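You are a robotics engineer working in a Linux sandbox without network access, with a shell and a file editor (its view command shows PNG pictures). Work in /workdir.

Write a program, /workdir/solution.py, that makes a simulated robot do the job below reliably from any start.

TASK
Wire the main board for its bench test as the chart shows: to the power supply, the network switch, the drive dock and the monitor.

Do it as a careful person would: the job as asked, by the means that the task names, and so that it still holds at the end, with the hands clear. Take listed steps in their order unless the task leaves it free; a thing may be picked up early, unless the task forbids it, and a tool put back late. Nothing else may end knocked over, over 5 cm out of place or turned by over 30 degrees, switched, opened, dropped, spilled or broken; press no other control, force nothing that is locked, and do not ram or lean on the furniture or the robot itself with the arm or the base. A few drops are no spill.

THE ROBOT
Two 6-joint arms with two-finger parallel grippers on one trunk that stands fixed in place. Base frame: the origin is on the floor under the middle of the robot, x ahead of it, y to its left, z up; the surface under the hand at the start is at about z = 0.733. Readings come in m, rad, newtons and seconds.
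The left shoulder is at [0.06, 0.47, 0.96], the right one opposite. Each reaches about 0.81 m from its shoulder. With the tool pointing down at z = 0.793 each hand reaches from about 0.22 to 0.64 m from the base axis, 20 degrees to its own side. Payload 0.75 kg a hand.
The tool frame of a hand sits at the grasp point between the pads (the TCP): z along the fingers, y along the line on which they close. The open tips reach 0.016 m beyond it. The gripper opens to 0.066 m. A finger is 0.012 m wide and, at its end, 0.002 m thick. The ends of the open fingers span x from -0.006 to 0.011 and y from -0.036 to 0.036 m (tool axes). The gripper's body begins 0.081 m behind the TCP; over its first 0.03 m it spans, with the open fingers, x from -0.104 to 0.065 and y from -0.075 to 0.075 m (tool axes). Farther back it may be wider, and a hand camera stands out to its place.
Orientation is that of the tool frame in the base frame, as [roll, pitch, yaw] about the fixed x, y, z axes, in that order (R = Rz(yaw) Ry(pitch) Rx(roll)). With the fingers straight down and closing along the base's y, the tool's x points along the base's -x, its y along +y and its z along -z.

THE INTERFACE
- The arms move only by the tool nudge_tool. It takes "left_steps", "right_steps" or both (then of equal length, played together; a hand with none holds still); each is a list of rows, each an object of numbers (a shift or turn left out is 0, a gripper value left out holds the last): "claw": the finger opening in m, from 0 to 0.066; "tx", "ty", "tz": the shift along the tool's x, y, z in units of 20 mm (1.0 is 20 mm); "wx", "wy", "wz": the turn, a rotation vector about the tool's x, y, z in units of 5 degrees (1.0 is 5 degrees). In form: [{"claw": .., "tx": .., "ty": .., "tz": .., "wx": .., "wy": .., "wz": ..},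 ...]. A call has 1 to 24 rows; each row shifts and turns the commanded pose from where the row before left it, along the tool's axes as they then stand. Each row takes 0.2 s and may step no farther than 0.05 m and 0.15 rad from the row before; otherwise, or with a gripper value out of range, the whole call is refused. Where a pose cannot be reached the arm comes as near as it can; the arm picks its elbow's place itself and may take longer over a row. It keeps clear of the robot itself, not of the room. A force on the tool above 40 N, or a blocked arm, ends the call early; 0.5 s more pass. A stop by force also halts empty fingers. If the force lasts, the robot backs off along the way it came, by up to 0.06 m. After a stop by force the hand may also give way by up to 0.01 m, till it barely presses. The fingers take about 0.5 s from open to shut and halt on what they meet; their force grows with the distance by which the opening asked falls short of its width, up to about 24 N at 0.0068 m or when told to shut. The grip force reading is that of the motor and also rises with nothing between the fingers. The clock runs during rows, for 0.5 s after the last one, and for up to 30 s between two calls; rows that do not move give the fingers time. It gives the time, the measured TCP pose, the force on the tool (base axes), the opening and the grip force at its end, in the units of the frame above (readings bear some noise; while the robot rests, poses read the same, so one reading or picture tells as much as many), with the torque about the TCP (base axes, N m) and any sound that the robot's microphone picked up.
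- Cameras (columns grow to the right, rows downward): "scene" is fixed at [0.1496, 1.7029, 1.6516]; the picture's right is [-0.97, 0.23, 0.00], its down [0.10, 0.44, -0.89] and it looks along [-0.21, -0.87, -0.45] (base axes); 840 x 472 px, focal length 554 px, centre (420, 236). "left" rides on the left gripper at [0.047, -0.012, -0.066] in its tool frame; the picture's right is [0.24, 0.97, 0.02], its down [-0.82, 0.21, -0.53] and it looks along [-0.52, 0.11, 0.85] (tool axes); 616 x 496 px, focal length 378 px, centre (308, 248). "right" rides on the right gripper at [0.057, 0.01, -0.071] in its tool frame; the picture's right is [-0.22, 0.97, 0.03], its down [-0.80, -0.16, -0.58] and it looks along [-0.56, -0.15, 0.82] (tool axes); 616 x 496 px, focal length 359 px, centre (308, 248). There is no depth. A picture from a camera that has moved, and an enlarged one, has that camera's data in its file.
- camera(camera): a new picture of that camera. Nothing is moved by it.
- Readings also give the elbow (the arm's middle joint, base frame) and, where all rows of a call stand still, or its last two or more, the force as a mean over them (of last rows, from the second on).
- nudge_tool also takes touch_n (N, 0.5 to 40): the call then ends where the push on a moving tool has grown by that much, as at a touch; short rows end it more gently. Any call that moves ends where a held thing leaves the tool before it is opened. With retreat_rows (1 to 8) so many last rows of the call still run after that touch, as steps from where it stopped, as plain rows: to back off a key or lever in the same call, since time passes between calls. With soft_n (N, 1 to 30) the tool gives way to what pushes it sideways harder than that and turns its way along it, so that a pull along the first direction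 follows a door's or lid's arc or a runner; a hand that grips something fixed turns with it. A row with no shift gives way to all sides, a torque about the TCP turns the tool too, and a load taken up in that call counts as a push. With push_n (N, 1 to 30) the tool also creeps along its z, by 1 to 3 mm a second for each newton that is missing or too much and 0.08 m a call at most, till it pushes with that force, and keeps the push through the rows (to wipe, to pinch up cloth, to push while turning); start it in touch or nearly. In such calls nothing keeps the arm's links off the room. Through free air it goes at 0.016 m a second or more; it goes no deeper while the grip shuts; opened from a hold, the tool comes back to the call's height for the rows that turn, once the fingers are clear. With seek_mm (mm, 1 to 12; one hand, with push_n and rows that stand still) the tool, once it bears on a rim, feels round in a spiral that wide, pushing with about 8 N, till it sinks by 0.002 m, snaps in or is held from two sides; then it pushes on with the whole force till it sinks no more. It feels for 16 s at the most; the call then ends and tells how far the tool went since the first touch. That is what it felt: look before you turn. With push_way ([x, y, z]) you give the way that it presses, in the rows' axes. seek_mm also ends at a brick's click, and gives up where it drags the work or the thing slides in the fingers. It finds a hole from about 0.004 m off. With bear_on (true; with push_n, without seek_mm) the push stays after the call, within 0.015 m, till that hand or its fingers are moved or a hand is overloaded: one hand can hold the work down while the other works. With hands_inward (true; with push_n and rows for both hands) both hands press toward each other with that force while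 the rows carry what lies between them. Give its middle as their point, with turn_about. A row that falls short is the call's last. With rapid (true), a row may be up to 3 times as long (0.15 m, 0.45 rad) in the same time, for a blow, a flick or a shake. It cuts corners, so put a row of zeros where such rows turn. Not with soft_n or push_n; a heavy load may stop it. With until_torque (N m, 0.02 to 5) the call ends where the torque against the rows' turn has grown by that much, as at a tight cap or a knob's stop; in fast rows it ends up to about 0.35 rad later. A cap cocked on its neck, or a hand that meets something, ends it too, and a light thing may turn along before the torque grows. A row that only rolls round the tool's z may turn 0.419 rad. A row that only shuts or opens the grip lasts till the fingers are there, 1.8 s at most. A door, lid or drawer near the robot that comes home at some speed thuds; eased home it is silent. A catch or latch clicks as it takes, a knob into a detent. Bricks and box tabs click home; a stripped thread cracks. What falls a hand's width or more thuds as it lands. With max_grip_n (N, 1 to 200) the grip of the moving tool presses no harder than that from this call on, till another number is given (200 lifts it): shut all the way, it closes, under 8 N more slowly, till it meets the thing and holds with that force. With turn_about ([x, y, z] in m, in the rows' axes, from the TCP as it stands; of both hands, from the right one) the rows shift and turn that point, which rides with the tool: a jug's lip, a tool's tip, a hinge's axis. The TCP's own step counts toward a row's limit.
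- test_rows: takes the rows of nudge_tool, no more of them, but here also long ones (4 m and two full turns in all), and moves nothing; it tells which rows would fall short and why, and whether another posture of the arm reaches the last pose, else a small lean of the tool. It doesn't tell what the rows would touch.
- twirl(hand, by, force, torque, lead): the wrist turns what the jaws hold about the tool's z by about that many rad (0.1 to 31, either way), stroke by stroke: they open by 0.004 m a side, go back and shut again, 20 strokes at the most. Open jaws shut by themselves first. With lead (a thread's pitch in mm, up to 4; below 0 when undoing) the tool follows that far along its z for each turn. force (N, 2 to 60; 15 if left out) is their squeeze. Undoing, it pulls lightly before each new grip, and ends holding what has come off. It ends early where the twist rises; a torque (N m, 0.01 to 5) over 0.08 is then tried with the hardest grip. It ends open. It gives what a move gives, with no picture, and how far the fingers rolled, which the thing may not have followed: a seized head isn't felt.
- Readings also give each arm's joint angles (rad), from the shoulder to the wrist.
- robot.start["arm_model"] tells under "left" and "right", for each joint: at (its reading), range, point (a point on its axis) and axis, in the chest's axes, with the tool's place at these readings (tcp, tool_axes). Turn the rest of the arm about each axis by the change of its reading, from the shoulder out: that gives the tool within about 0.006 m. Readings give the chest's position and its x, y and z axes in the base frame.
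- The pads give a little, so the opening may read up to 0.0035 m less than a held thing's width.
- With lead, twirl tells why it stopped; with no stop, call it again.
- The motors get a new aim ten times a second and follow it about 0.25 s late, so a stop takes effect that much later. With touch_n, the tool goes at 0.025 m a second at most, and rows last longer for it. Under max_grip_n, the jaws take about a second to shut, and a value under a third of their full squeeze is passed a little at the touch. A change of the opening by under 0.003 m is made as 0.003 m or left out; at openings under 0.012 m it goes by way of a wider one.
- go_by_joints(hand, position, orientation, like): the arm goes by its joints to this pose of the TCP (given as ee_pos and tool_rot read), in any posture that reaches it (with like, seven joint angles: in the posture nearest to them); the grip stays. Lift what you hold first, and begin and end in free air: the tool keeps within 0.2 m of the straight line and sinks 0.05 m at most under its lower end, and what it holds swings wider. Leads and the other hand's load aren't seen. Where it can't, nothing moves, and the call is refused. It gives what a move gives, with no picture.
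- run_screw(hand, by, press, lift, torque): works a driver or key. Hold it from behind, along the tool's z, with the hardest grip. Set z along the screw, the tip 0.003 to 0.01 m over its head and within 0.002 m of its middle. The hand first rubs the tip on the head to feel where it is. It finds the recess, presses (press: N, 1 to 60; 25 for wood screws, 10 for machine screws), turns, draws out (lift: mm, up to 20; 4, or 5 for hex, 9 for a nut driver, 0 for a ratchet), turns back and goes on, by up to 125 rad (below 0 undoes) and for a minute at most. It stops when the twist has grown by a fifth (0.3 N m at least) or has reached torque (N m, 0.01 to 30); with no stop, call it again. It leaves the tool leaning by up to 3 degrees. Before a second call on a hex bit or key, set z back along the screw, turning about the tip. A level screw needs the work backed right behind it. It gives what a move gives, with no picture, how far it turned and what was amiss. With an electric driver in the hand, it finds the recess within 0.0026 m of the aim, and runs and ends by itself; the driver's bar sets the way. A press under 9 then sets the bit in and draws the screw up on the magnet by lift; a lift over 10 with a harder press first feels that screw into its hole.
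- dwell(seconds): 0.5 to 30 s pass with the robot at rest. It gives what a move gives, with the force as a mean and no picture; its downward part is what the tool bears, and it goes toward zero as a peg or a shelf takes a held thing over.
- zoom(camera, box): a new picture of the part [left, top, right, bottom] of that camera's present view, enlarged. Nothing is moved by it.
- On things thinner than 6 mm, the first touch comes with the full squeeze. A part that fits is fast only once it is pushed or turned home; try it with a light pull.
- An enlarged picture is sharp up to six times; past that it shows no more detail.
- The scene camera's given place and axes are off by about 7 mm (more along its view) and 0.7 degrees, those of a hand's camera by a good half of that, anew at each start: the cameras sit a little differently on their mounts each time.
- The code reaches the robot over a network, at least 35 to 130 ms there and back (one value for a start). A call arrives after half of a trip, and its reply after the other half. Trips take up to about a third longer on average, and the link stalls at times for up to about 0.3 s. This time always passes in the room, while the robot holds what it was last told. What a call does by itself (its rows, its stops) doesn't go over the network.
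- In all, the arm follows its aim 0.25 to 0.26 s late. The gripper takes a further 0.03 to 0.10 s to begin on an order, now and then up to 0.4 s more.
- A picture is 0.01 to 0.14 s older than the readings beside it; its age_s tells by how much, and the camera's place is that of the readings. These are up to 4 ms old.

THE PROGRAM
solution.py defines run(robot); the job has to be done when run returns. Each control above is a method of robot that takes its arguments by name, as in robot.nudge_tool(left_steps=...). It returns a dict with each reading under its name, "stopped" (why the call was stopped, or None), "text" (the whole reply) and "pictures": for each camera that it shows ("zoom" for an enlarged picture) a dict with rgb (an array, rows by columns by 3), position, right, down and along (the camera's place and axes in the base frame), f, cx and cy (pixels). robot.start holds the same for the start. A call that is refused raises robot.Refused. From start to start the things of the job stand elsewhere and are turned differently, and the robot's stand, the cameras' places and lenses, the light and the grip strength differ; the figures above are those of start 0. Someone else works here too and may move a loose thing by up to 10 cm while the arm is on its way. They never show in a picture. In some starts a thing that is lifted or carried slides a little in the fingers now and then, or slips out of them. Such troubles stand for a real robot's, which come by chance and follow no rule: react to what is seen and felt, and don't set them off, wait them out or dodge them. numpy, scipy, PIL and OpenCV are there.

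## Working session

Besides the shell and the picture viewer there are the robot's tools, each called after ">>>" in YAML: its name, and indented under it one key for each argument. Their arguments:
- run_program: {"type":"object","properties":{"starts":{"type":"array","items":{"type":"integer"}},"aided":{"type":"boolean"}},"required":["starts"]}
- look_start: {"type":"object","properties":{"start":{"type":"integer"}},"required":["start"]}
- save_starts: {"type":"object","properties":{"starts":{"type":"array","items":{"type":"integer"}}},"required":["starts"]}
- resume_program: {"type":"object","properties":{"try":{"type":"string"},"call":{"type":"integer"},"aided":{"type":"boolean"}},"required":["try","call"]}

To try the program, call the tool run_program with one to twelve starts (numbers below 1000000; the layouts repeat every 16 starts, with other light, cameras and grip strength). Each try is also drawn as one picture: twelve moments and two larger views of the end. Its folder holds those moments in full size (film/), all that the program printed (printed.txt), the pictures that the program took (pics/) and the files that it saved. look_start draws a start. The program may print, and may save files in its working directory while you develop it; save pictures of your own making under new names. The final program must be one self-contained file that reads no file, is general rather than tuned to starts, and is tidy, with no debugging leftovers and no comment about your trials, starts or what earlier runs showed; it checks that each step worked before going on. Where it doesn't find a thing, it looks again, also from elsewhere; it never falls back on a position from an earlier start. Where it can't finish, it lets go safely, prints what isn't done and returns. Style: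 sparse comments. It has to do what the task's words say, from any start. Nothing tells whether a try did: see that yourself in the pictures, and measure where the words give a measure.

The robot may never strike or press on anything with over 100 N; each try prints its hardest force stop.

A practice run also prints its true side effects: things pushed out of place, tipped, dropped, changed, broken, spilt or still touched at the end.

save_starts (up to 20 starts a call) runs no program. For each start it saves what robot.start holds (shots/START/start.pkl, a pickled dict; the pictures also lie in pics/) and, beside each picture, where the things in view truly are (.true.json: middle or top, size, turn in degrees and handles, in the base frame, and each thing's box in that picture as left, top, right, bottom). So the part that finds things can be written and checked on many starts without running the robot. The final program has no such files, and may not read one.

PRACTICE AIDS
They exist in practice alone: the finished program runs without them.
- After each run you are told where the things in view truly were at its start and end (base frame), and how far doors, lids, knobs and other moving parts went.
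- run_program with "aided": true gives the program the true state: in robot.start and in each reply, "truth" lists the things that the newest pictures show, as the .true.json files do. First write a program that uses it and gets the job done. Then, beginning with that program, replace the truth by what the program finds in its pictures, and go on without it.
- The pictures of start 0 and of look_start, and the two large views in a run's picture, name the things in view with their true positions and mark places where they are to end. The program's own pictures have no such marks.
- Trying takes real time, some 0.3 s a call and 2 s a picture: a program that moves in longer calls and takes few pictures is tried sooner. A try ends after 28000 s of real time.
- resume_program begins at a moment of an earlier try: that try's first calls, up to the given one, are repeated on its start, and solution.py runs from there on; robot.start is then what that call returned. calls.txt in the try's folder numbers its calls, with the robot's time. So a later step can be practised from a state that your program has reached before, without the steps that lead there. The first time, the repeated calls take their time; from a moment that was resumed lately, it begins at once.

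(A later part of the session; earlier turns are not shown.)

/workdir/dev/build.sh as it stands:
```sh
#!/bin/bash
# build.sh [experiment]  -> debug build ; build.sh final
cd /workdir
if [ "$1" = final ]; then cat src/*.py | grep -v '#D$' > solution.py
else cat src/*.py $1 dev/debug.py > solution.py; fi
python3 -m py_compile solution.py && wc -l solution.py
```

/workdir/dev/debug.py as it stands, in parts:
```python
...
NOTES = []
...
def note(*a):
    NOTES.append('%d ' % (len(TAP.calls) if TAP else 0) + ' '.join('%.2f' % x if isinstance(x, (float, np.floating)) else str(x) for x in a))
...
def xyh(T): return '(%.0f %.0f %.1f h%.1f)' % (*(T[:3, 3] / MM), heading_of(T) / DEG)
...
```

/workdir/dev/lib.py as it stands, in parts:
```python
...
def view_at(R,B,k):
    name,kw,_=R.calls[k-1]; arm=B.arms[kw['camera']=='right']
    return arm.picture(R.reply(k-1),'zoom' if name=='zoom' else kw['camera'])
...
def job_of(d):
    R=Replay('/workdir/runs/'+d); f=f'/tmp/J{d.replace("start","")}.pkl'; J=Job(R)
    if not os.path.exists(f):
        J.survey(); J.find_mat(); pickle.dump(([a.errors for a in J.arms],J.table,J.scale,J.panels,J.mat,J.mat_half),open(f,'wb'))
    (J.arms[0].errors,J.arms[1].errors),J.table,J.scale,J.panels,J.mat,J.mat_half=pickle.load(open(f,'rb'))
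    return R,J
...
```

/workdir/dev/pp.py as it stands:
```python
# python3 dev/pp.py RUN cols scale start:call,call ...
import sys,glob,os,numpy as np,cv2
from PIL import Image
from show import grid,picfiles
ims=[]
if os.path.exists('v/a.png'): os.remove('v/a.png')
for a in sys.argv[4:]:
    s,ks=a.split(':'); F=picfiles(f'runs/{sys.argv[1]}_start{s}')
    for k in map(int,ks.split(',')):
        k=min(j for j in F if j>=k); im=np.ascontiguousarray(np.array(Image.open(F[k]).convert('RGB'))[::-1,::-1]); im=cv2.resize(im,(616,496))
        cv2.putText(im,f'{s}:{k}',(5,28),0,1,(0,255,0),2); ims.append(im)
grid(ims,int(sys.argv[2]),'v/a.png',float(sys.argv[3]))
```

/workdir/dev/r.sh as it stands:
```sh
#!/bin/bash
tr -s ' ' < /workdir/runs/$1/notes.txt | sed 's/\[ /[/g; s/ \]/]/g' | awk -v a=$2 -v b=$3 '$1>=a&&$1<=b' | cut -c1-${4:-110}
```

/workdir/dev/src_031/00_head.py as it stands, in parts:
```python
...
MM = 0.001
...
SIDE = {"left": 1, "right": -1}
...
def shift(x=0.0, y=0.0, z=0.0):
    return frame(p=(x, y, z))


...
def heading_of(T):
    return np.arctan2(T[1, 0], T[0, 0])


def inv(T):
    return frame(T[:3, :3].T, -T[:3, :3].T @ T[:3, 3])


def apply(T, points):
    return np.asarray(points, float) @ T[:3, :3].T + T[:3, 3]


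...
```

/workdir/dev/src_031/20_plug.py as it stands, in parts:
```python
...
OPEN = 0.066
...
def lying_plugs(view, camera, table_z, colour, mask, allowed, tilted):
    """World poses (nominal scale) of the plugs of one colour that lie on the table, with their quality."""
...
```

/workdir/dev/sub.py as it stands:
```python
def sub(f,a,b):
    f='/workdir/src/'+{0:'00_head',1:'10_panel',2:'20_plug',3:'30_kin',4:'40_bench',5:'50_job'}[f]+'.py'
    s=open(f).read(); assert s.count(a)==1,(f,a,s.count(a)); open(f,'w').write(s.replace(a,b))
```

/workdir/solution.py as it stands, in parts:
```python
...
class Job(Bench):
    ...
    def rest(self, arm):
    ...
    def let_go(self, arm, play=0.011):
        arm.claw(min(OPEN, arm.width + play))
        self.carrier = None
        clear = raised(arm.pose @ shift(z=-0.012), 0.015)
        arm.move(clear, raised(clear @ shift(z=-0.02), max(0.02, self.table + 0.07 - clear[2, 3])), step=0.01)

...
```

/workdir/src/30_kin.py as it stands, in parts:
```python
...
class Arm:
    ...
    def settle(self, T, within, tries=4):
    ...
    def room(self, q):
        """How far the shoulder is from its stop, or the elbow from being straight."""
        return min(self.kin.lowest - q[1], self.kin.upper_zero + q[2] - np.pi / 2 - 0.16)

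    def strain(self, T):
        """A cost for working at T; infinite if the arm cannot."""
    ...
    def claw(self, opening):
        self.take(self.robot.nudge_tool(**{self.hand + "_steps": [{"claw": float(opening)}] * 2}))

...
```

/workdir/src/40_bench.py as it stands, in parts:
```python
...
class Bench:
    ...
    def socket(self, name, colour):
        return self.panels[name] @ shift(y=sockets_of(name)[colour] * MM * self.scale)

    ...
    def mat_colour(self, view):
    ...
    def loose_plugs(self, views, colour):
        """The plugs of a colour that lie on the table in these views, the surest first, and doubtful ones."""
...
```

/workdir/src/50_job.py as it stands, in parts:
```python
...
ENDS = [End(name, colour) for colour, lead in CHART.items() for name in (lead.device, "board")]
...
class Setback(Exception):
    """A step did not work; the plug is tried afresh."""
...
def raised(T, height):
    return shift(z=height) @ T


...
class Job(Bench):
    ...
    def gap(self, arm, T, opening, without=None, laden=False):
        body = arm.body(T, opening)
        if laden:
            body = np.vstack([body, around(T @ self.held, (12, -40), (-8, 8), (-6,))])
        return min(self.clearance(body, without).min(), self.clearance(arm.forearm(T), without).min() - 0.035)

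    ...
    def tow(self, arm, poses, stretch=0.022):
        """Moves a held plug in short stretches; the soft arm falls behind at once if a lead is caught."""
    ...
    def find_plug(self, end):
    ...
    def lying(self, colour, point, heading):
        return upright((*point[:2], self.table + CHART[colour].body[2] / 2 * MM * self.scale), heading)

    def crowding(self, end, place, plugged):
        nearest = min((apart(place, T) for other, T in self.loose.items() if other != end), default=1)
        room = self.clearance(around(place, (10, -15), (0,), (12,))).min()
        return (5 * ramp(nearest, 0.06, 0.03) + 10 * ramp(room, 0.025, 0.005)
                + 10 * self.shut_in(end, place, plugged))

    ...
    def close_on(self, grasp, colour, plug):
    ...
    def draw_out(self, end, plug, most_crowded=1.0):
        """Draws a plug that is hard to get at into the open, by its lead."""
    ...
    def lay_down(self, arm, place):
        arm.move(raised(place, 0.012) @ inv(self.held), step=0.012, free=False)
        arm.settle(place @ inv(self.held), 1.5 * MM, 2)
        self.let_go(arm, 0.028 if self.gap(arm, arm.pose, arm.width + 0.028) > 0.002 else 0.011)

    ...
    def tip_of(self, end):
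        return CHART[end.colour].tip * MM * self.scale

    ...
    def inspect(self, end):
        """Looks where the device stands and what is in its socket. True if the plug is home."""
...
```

View /workdir/v/a.png

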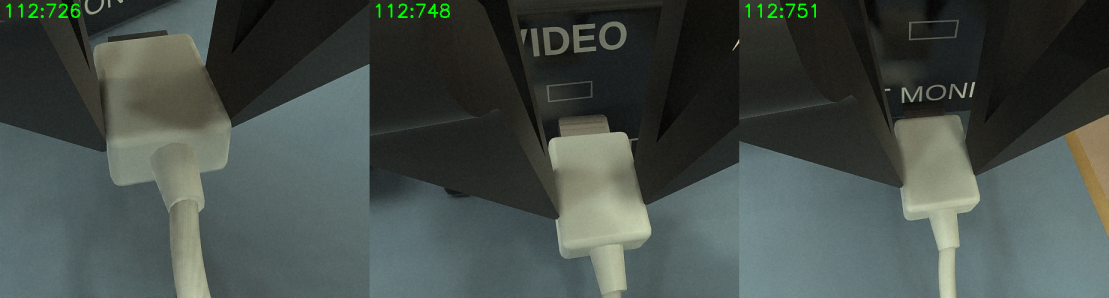

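```bash
cd /workdir && python3 - <<'E'
import pickle,numpy as np
np.set_printoptions(precision=1,suppress=True,linewidth=200)
st,calls,tr=pickle.load(open('runs/032_start114/log.pkl','rb'))
for t in tr:
    if t[0]=='move' and t[1]=='right' and 655<=t[-1]<=687:
        _,h,q0,q,way,cmd,qa,free,known,k=t
        print(k,free,known,'need',(q-q0)[:3]*1e3,'lead',(cmd-q)[:3]*1e3,'miss',(qa-q)[:3]*1e3)
E
```

```text
660 True True need [-15.6  61.9 -51.5] lead [-5.1 -8.8 -8.4] miss [-1.7 -0.3  9.8]
662 True True need [-22.1  24.7 -60.4] lead [ -4.4  -8.8 -10.4] miss [-1.4 -4.2 11.8]
664 True True need [ -8.2  33.9 -71.6] lead [ -3.8  -7.3 -12.4] miss [ 0.7  4.4 -1.3]
666 True True need [-2.7  0.2 -6.4] lead [ -4.1 -22.3 -11.9] miss [ 3.1 -0.3 -4.5]
668 True True need [-0.4 -0.9  8.7] lead [ -4.1 -44.4   1.6] miss [ 0.5  0.9 -8.1]
670 True True need [-2.2  2.7  1.1] lead [-5.3 -9.2  3.6] miss [ 2.  -1.4 12.4]
672 True True need [-1.  -3.3 -2.7] lead [ -6.1 -44.5 -10.1] miss [ 1.4  4.3 -1.4]
674 True True need [-2.3  1.8 -8.8] lead [-6.7 -9.3 -9.5] miss [-1.9 -1.4  7.7]
676 True True need [ 2.9 -1.4 -0.9] lead [  1.7 -46.  -11.5] miss [ 0.1 -3.2 -2.7]
678 True True need [-2.1  8.3 -4.8] lead [ -6.   -8.3 -10.4] miss [-1.6 -8.   6. ]
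680 True True need [4.  5.2 0.2] lead [ 1.9 -6.3 -4.1] miss [-0.3  2.5  3. ]
682 True True need [-2.  -0.1 -8. ] lead [ -5.3 -29.9 -12.4] miss [-0.8 -0.   6.4]
684 True True need [ 4.4 -1.3 -2.6] lead [  2.1 -44.3 -14.4] miss [ 1.   1.9 -8.8]
686 True True need [-3.4  3.7 -0.1] lead [-5.1 -7.6 -6.7] miss [ 3.5  0.6 -0.7]
```

```bash
cd /workdir/dev && python3 - <<'E'
from sub import sub
sub(5,'''    def aim_at(self, end, plug, planner):
''','''    def slide_aside(self, end, grasp, plug):
        """Slides a plug out from under a lead without lifting it."""
        arm = grasp.arm
        places = [self.lying(end.colour, apply(plug, (-0.015, side, 0)), heading_of(plug)) for side in (0.04, -0.04)]
        place = min(places, key=lambda T: self.crowding(end, T, self.plugged) + min(arm.strain(T @ grasp.squared), 20))
        note("slide aside", xyh(plug), xyh(place))  #D
        arm.settle(raised(plug @ grasp.grip, 0.017), 1.5 * MM)
        self.close_on(grasp, end.colour, plug)
        self.tow(arm, [raised(T, 0.004) @ inv(self.held) for T in (arm.pose @ self.held, place)], 0.01)
        self.lay_down(arm, place)
        self.loose[end] = place

    def aim_at(self, end, plug, planner):
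''')
sub(5,'''            with suppress(Setback):
                self.draw_out(end, plug, most_crowded=0.03)
            grasp, place, plug = self.aim_at(end, self.find_plug(end), planner)
''','''            try:
                self.draw_out(end, plug, most_crowded=0.03)
            except Setback:
                grasp, _, plug = self.aim_at(end, plug, planner)
                self.slide_aside(end, grasp, plug)
            grasp, place, plug = self.aim_at(end, self.find_plug(end), planner)
''')
sub(5,'''    def line_up(self, arm, end, gaps):
        tip = self.tip_of(end)
        for k in range(14):
''','''    def check_grip(self, arm, end):
        """Makes sure that the hand can follow the plug home, as it now sits in the fingers."""
        poses = [self.socket(*end) @ shift(x) @ inv(self.held) for x in (0, -0.035, 0.008)]
        if any(arm.room(q) < 0 or abs(q[5]) > 3.05 for q in map(arm.posture, poses)):
            raise Setback("the socket is out of reach with the plug held like this")
        note("  grip gap", self.gap(arm, poses[0], arm.width) / MM)  #D
        if self.gap(arm, poses[0], arm.width) < -0.005:
            raise Setback("the plug has turned in the fingers")

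    def line_up(self, arm, end, gaps):
        tip = self.tip_of(end)
        for k in range(22):
''')
sub(5,'''                    raise Setback("the plug is not seen in the fingers")
''','''                    raise Setback("the plug is not seen in the fingers")
                self.check_grip(arm, end)
''')
sub(5,'''        busy = [self.socket(*end) @ shift(x) @ inv(self.held) for x in (-0.035, 0.008)] + [arm.pose]
        if any(arm.room(q) < 0 or abs(q[5]) > 3.05 for q in map(arm.posture, busy[:2])):
            raise Setback("the socket is out of reach with the plug held like this")
''','''        self.check_grip(arm, end)
        busy = [self.socket(*end) @ shift(x) @ inv(self.held) for x in (-0.035, 0.008)] + [arm.pose]
''')
E
cat > x4.py <<'E'

_next = Job.next_end
def _resumed(self, limit):
    if not hasattr(self, "begun"):
        self.begun = True
        for end in ENDS:
            self.snapped.add(end)
            self.inspect(end)
    return _next(self, limit)
Job.next_end = _resumed
E
cd .. && dev/build.sh dev/x4.py; dev/r.sh 032_start115 372 428 120 | grep -E " f |!|SETB" | tail -12
```

```text
2159 solution.py
408 f 10 [-18 5 3] 0.98 6 [-6.5 -0.4 0. -0. -0.8] dev [12.1 -1.2 0.5] slip 0.04 side -0.00
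410 f 12 [-13 1 7] 1.00 6 [-6.4 -0.4 -0.1 -0.1 -0.9] dev [12.1 -1.1 0.5] slip 0.04 side -0.00
412 f 14 [-25 8 2] 1.00 6 [-6.4 -0.3 -0. 0.2 -1.] dev [12.3 -1. 0.5] slip 0.03 side 0.00
414 f 15 [-22 3 6] 0.98 6 [-6.2 -0.4 -0.2 -0.3 -0.9] dev [12.1 -1. 0.5] slip 0.04 side 0.00
416 f 18 [-30 8 2] 0.97 6 [-6.6 -0.4 0.4 0.1 -0.6] dev [12.7 -1. 0.1] slip 0.04 side -0.00
418 f 19 [-33 10 2] 1.00 6 [-6.7 -0.4 0.5 0.3 -0.6] dev [12.7 -1. 0.] slip 0.02 side -0.00
420 f 21 [-31 5 2] 0.98 6 [-6.1 -0.5 0.1 -0.4 -0.8] dev [12.4 -1.2 0.4] slip -0.02 side 0.00
422 f 23 [-36 9 4] 1.00 6 [-6.3 -0.4 0.4 0. -0.9] dev [12.4 -1.1 0.3] slip -0.02 side 0.00
424 f 25 [-30 2 2] 0.98 6 [-5.8 -0.5 0.2 -0.6 -0.9] dev [12.2 -1. 0.5] slip -0.06 side 0.00
425 ! stopped in row 5 (left hand): the force on the tool passed its limit at 40 N (the readings are from after the stop
426 f 26 [2 -2 -1] 0.97 6 [-6. -0.5 0.7 -0.1 -0.8] dev [12.1 -1.7 0.3] slip -0.07 side -0.00
426 SETBACK the plug did not go home
```

>>> resume_program:
  try: "032_start131"
  call: 837

```text
start 131: the program ran to its end; ended at 777 s after 0 calls; force stops 0; side effects: none; picture: runs/033_start131/film.png
truly, at the start (base frame, m): red lead middle [0.316, 0.214, 0.745]; red plug middle [0.352, 0.298, 0.748], turned -55.0 degrees; red plug middle [0.419, 0.307, 0.748], turned -46.0 degrees; yellow lead middle [0.293, 0.061, 0.745]; yellow plug middle [0.406, 0.116, 0.749], turned -85.0 degrees; yellow plug middle [0.418, 0.006, 0.749], turned -96.0 degrees; blue lead middle [0.319, -0.148, 0.746]; blue plug middle [0.406, -0.09, 0.748], turned -77.0 degrees; blue plug middle [0.439, -0.127, 0.75], turned -88.0 degrees; white lead middle [0.346, -0.119, 0.746]; white plug middle [0.478, -0.125,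 0.748], turned -144.0 degrees; white plug middle [0.409, -0.236, 0.748], turned -115.0 degrees; network switch middle [0.554, 0.242, 0.778], turned -86.0 degrees; main board test rig middle [0.555, 0.038, 0.769], turned -81.0 degrees; drive dock middle [0.559, -0.153, 0.801], turned -87.0 degrees; bench power supply middle [0.474, 0.412, 0.804], turned -91.0 degrees
truly, at the end (base frame, m): red lead middle [0.372, 0.249, 0.765]; red plug middle [0.417, 0.414, 0.785], turned -89.0 degrees; red plug middle [0.498, 0.106, 0.784], turned -88.0 degrees; yellow lead middle [0.385, 0.141, 0.761]; yellow plug middle [0.49, 0.238, 0.785], turned -85.0 degrees; yellow plug middle [0.505, 0.053, 0.785], turned -87.0 degrees; blue lead middle [0.409, -0.112, 0.76]; blue plug middle [0.507, -0.001, 0.785], turned -83.0 degrees; blue plug middle [0.521, -0.168, 0.784], turned -86.0 degrees; white lead middle [0.384, -0.267, 0.758]; white plug middle [0.532, -0.311, 0.785], turned 95.0 degrees; white plug middle [0.462, -0.185, 0.748], turned 92.0 degrees; test monitor middle [0.608, -0.305, 0.839], turned -85.0 degrees; drive dock middle [0.597, -0.162, 0.801], turned -85.0 degrees; bench power supply middle [0.49, 0.413, 0.804], turned -92.0 degrees; wireless card middle [0.426, 0.606, 0.755], turned -85.0 degrees
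Traceback (most recent call last):
  File "solution.py", line 2152, in run
    _run(TAP)
    ~~~~^^^^^
  File "solution.py", line 2042, in run
    job = Job(robot)
  File "solution.py", line 1086, in __init__
    super().__init__(robot)
    ~~~~~~~~~~~~~~~~^^^^^^^
  File "solution.py", line 858, in __init__
    self.arms = [Arm(robot, hand) for hand in SIDE]
                 ~~~^^^^^^^^^^^^^
  File "solution.py", line 672, in __init__
    self.lens = View(robot.start["pictures"][hand])
                     ~~~~~~~~~~~~~~~~~~~~~~~^^^^^^
KeyError: 'left'
```

```bash
cd /workdir && python3 - <<'E'
import pickle
st,calls,tr=pickle.load(open('runs/032_start131/log.pkl','rb'))
s=open('dev/x4.py').read()
s+='''
_init = Job.__init__
def _with_pictures(self, robot):
    robot.start = dict(robot.start)
    robot.start.setdefault("arm_model", %r)
    robot.start["pictures"] = {h: robot.camera(camera=h)["pictures"][h] for h in SIDE}
    _init(self, robot)
    for arm in self.arms:
        arm.claw(OPEN)
Job.__init__ = _with_pictures
''' % (st['arm_model'],)
open('dev/x4.py','w').write(s)
E
dev/build.sh dev/x4.py
```

```text
2169 solution.py
```

>>> resume_program:
  try: "032_start131"
  call: 837

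```text
start 131: the program ran to its end; ended at 1147 s after 312 calls; force stops 0; side effects: none; picture: runs/034_start131/film.png
truly, at the start (base frame, m): red lead middle [0.316, 0.214, 0.745]; red plug middle [0.352, 0.298, 0.748], turned -55.0 degrees; red plug middle [0.419, 0.307, 0.748], turned -46.0 degrees; yellow lead middle [0.293, 0.061, 0.745]; yellow plug middle [0.406, 0.116, 0.749], turned -85.0 degrees; yellow plug middle [0.418, 0.006, 0.749], turned -96.0 degrees; blue lead middle [0.319, -0.148, 0.746]; blue plug middle [0.406, -0.09, 0.748], turned -77.0 degrees; blue plug middle [0.439, -0.127, 0.75], turned -88.0 degrees; white lead middle [0.346, -0.119, 0.746]; white plug middle [0.478, -0.125, 0.748], turned -144.0 degrees; white plug middle [0.409, -0.236, 0.748], turned -115.0 degrees; network switch middle [0.554, 0.242, 0.778], turned -86.0 degrees; main board test rig middle [0.555, 0.038, 0.769], turned -81.0 degrees; drive dock middle [0.559, -0.153, 0.801], turned -87.0 degrees; bench power supply middle [0.474, 0.412, 0.804], turned -91.0 degrees
truly, at the end (base frame, m): red lead middle [0.372, 0.249, 0.765]; red plug middle [0.417, 0.414, 0.784], turned -89.0 degrees; yellow lead middle [0.385, 0.141, 0.761]; yellow plug middle [0.49, 0.238, 0.785], turned -85.0 degrees; yellow plug middle [0.505, 0.053, 0.785], turned -87.0 degrees; blue lead middle [0.407, -0.107, 0.76]; blue plug middle [0.507, -0.001, 0.785], turned -83.0 degrees; blue plug middle [0.52, -0.17, 0.784], turned -86.0 degrees; white lead middle [0.42, -0.187, 0.768]; white plug middle [0.532, -0.311, 0.785], turned 95.0 degrees; white plug middle [0.511, -0.053, 0.784], turned 95.0 degrees; bench power supply middle [0.49, 0.413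, 0.804], turned -92.0 degrees; wireless card middle [0.426, 0.606, 0.755], turned -85.0 degrees; clock coin cell middle [0.491, 0.616, 0.755], turned -85.0 degrees; green memory card middle [0.428, 0.676, 0.754], turned -76.0 degrees; test monitor middle [0.608, -0.305, 0.839], turned -85.0 degrees
```

```bash
cd /workdir && dev/r.sh 034_start131 40 2000 120 | grep -E "=====|plan|SETBACK|covered|slide|grip gap|tow|white \[\('0\.[1-9]|PLUGGED" | head -30; rm -f v/a.png; python3 dev/pp.py 032 3 0.62 131:842,844,848
```

```text
66 ===== board white
80 white [('0.45', '(444 -187 751.2 h-178.7)')]
80 plan right cost 8.38 pitch 5.00 open 31.89 place (454 -89 752.0 h4.6)
85 plan right cost 1.00 pitch 35.00 open 31.89 
91 covered 0.16
94 plan right cost 1.00 pitch 35.00 open 31.89 
98 slide aside (471 -186 751.8 h2.0) (457 -226 752.0 h2.0)
117 white [('0.39', '(451 -181 750.5 h12.6)')]
117 plan right cost 1.99 pitch 35.00 open 31.89 
122 covered 0.13
125 white [('0.55', '(451 -182 751.0 h11.5)'), ('0.01', '(525 -458 752.2 h-91.6)')]
146 white [('0.55', '(322 -147 751.0 h67.2)'), ('0.01', '(574 -450 752.1 h139.3)')]
146 plan right cost 2.69 pitch 35.00 open 31.89 
206 grip gap 13.27
227 grip gap 13.20
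229 grip gap 13.03
312 PLUGGED 8 dict_values([1])
```

View /workdir/v/a.png

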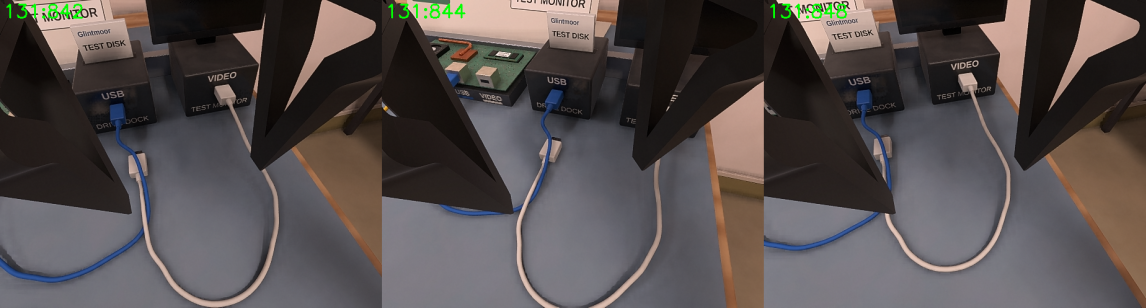

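```bash
cd /workdir/dev && sed -n '80,100p' lib.py | cut -c1-170; python3 - <<'E'
from sub import sub
sub(2,'''    for _ in range(13):
        bends''','''    for _ in range(15):
        bends''')
sub(2,'''    thick = cv2.distanceTransform((top > 0.5).astype(np.uint8), cv2.DIST_L2, 5)
''','''    # A lead that passes over a plug cuts it in two.
    top = cv2.morphologyEx(top, cv2.MORPH_CLOSE, cv2.getStructuringElement(cv2.MORPH_ELLIPSE, (bridge, bridge)))
    thick = cv2.distanceTransform((top > 0.5).astype(np.uint8), cv2.DIST_L2, 5)
''')
sub(2,'''def lying_plugs(view, camera, table_z, colour, mask, allowed, tilted):''','''def lying_plugs(view, camera, table_z, colour, mask, allowed, tilted, bridge):''')
sub(4,'''        for view in views:
            mat = self.mat_colour(view)
            if colour not''','''        for k, view in enumerate(views):
            mat, closer = self.mat_colour(view), view not in self.views
            if colour not''')
sub(4,'''tilted=view not in self.views)''','''tilted=closer, bridge=13 if closer and k > 1 else 1)''')
E
cat > t2.py <<'E'
exec(open('lib.py').read())
for d,ks in (('032_start131',[842,844,846,848,850,852,854,856,858,860]),('031_start99',[825,827,829,831,833,835,837,839]),('032_start115',range(1010,1024))):
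    R,J=job_of(d); views=[]
    for k in ks:
        if R.calls[k-1][0]!='camera': continue
        v=view_at(R,J,k); v.opening=OPEN; views.append(v); J.loose_plugs(views,'white'); print(d,k,NOTES[-1][8:110])
E
python3 t2.py
```

```text
    for j in range(k-1,-1,-1):
        for t in R.calls[j][2].get('truth') or []:
            if NAMES.get(t['name'])==name:
                return J.standing(upright(t['centre'],(t['yaw']+90)*DEG)@shift(-0.065*J.scale+0.0045*(name=='supply')))
def seen_at(R,J,k):
    a=J.arms[R.calls[k-1][1]['camera']=='right']; a.width=width_at(R,a,k); return view_at(R,J,k)
032_start131 842 []
032_start131 844 []
032_start131 846 []
032_start131 848 [('0.23', '(471 -186 750.9 h2.2)')]
032_start131 850 [('0.54', '(471 -185 747.8 h4.5)')]
032_start131 852 [('0.54', '(471 -185 747.8 h4.5)')]
032_start131 854 [('0.54', '(471 -185 747.8 h4.5)')]
032_start131 856 [('0.54', '(471 -185 747.8 h4.5)')]
032_start131 858 [('0.54', '(471 -185 747.8 h4.5)')]
032_start131 860 [('0.54', '(471 -185 747.8 h4.5)')]
031_start99 825 []
031_start99 827 []
031_start99 829 [('0.37', '(483 -173 745.6 h6.1)')]
031_start99 831 [('0.86', '(477 -173 750.9 h6.5)')]
031_start99 833 [('1.26', '(477 -173 750.9 h6.5)')]
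031_start99 835 [('1.26', '(477 -173 750.9 h6.5)'), ('0.01', '(528 -400 751.9 h-15.3)')]
031_start99 837 [('1.26', '(477 -173 750.9 h6.5)'), ('0.01', '(528 -400 751.9 h-15.3)')]
031_start99 839 [('1.26', '(477 -173 750.9 h6.5)'), ('0.01', '(528 -400 751.9 h-15.3)')]
032_start115 1013 []
032_start115 1015 []
032_start115 1017 []
032_start115 1019 []
032_start115 1021 [('0.46', '(469 -178 750.9 h4.9)')]
```

```bash
cd /workdir && cp -r src dev/src_034 && dev/build.sh final && grep -nE "note\(|TRACE|TAP|traceback|mmdeg|xyh|self\.quality|self\.marks\b|truth|open\(|pickle" solution.py | grep -v '^[0-9]*:[A-Za-z0-9+/]\{100,\}$' | cut -c1-120; grep -n '.\{121,\}' solution.py | cut -c1-80; python3 - <<'E'
import ast,re,builtins,symtable
src=open('solution.py').read()
tree=ast.parse(src)
names=[n.name for n in ast.walk(tree) if isinstance(n,(ast.FunctionDef,ast.ClassDef))]
print('unused',[n for n in set(names) if len(re.findall(r'\b'+n+r'\b',src))<2])
top=symtable.symtable(src,'s','exec'); G={s.get_name() for s in top.get_symbols() if s.is_assigned() or s.is_imported() or s.is_namespace()}
print('unused globals',[g for g in G if len(re.findall(r'\b'+g+r'\b',src))<2])
def walk(t):
    for s in t.get_symbols():
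        if s.is_global() and s.get_name() not in G and not hasattr(builtins,s.get_name()): print('undefined',t.get_name(),s.get_name())
        if t.get_type()=='function' and s.is_local() and not s.is_referenced() and s.get_name() not in('_','self','.0') and not any(s.get_name() in c.get_identifiers() for c in t.get_children()): print('unread',t.get_name(),s.get_name())
    for c in t.get_children(): walk(c)
walk(top)
E
grep -n "#" solution.py | grep -v -- "-----" | cut -c1-150
```

```text
2070 solution.py
unused []
unused globals []
unread sockets_of name
unread plug_outline gap
unread plug_outline hull
unread plug_field length
unread plug_field height
unread plug_field y
unread plug_field z
unread lead_behind view
unread lead_behind mask
unread lead_behind T
unread lead_behind strip
unread lead_behind y
unread jacobian T
unread hand_points opening
unread hand_points x
unread __init__ robot
unread find_mat rise
unread mat_colour name
unread path step
unread loose_ends colour
unread within_course course
unread next_end limit
unread best_spin grip
unread plans_to_plug then
unread plans_to_clear plugged
unread plans_to_clear socket
unread check_grip end
unread inspect home
22:# Sizes are nominal, in mm; the actual scale is measured. Frames of panels and plugs: x points the way a
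23:# plug goes in, y left, z up. A panel's origin is on its face, at socket height; a plug's at its shoulder.
34:# size is depth, width, height; each word is y, z, half width.
43:# The devices as boxes on the table: front, back, middle y, half width, height.
279:# Weights on log R, G, B that rise on a plug, and how far below the plug's own value its edge lies.
509:    # A lead that passes over a plug cuts it in two.
577:COMPLIANCE = 1 / np.array([75.0, 250, 280, 60, 115, 40])  # rad per N m
578:LEASH = 0.048  # how far the waist may be led ahead of the tool before the arm counts as blocked
675:        self.errors = np.zeros(13)  # six joint offsets, shoulder sag, camera mount
676:        self.drag = np.zeros((2, 6))  # correction of the lag, for falling and rising joints
803:        if lens[0] < 0.165 and lens[2] < -0.1:  # the camera would meet the robot's base plate
842:# Viewpoints of the left hand, mirrored for the right: x, y, z, heading, pitch.
1020:                # A strip of wall between a finger and a device can pass for a plug, but has dark all round it.
1042:SLIDING = (2, 0.7, 0.05, 0.1, 0.05, 0.5)  # slack of a plug that can only have moved lengthwise
1043:MOUTH = 3.2 * MM  # a tip that is in no deeper than this is not yet guided by its socket
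1083:        self.loose = {}  # where the plug for each socket was last seen lying
1084:        self.ajar = {}  # pose, against its socket, of a plug that sticks there but is not home
1085:        self.snapped = set()  # plugs that were heard to snap in
1086:        self.homes, self.trails = {}, {}  # where each device stood at first, and the way that it slid
1089:        self.unseen = 0.0  # how far the device being pushed has gone since it was last seen
1329:            # A far socket that faces away from the other one needs all the lead's slack, so it comes first.
1512:        if arm.width < 0.003:  # the lead is off the table, higher up between the fingers
2015:# The printed words of PANELS side by side, as a PNG of 4 px a mm.
```

```bash
cd /workdir/dev && python3 - <<'E'
from sub import sub
sub(5,'''        self.refused = robot.Refused
''','''        self.mishaps = (Setback, robot.Refused, cv2.error, np.linalg.LinAlgError)
''')
sub(5,'''        except (Setback, self.refused):
''','''        except self.mishaps:
''')
sub(5,'''    except (Setback, robot.Refused) as trouble:
        print("Stopped:", trouble)
    for arm in job.arms:
        with suppress(Setback, robot.Refused):
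            job.rest(arm)
''','''    except job.mishaps as trouble:
        print("Stopped:", trouble)
    for arm in job.arms:
        with suppress(*job.mishaps):
            if arm is job.carrier:
                job.let_go(arm)
            job.rest(arm)
''')
E
cd .. && grep -n "self.refused" src/*.py; dev/build.sh final; tail -78 solution.py | head -22
```

```text
2072 solution.py
                except Setback as setback:
                    print(f"Not checked: the {end.colour} plug at the {end.name}, because {setback}.")
            if len(self.plugged) == len(ENDS):
                break


def run(robot):
    job = Job(robot)
    try:
        job.work()
    except job.mishaps as trouble:
        print("Stopped:", trouble)
    for arm in job.arms:
        with suppress(*job.mishaps):
            if arm is job.carrier:
                job.let_go(arm)
            job.rest(arm)
    for end in ENDS:
        if end not in job.plugged:
            print(f"Not done: the {end.colour} lead is not plugged into the {end.name}.")
```

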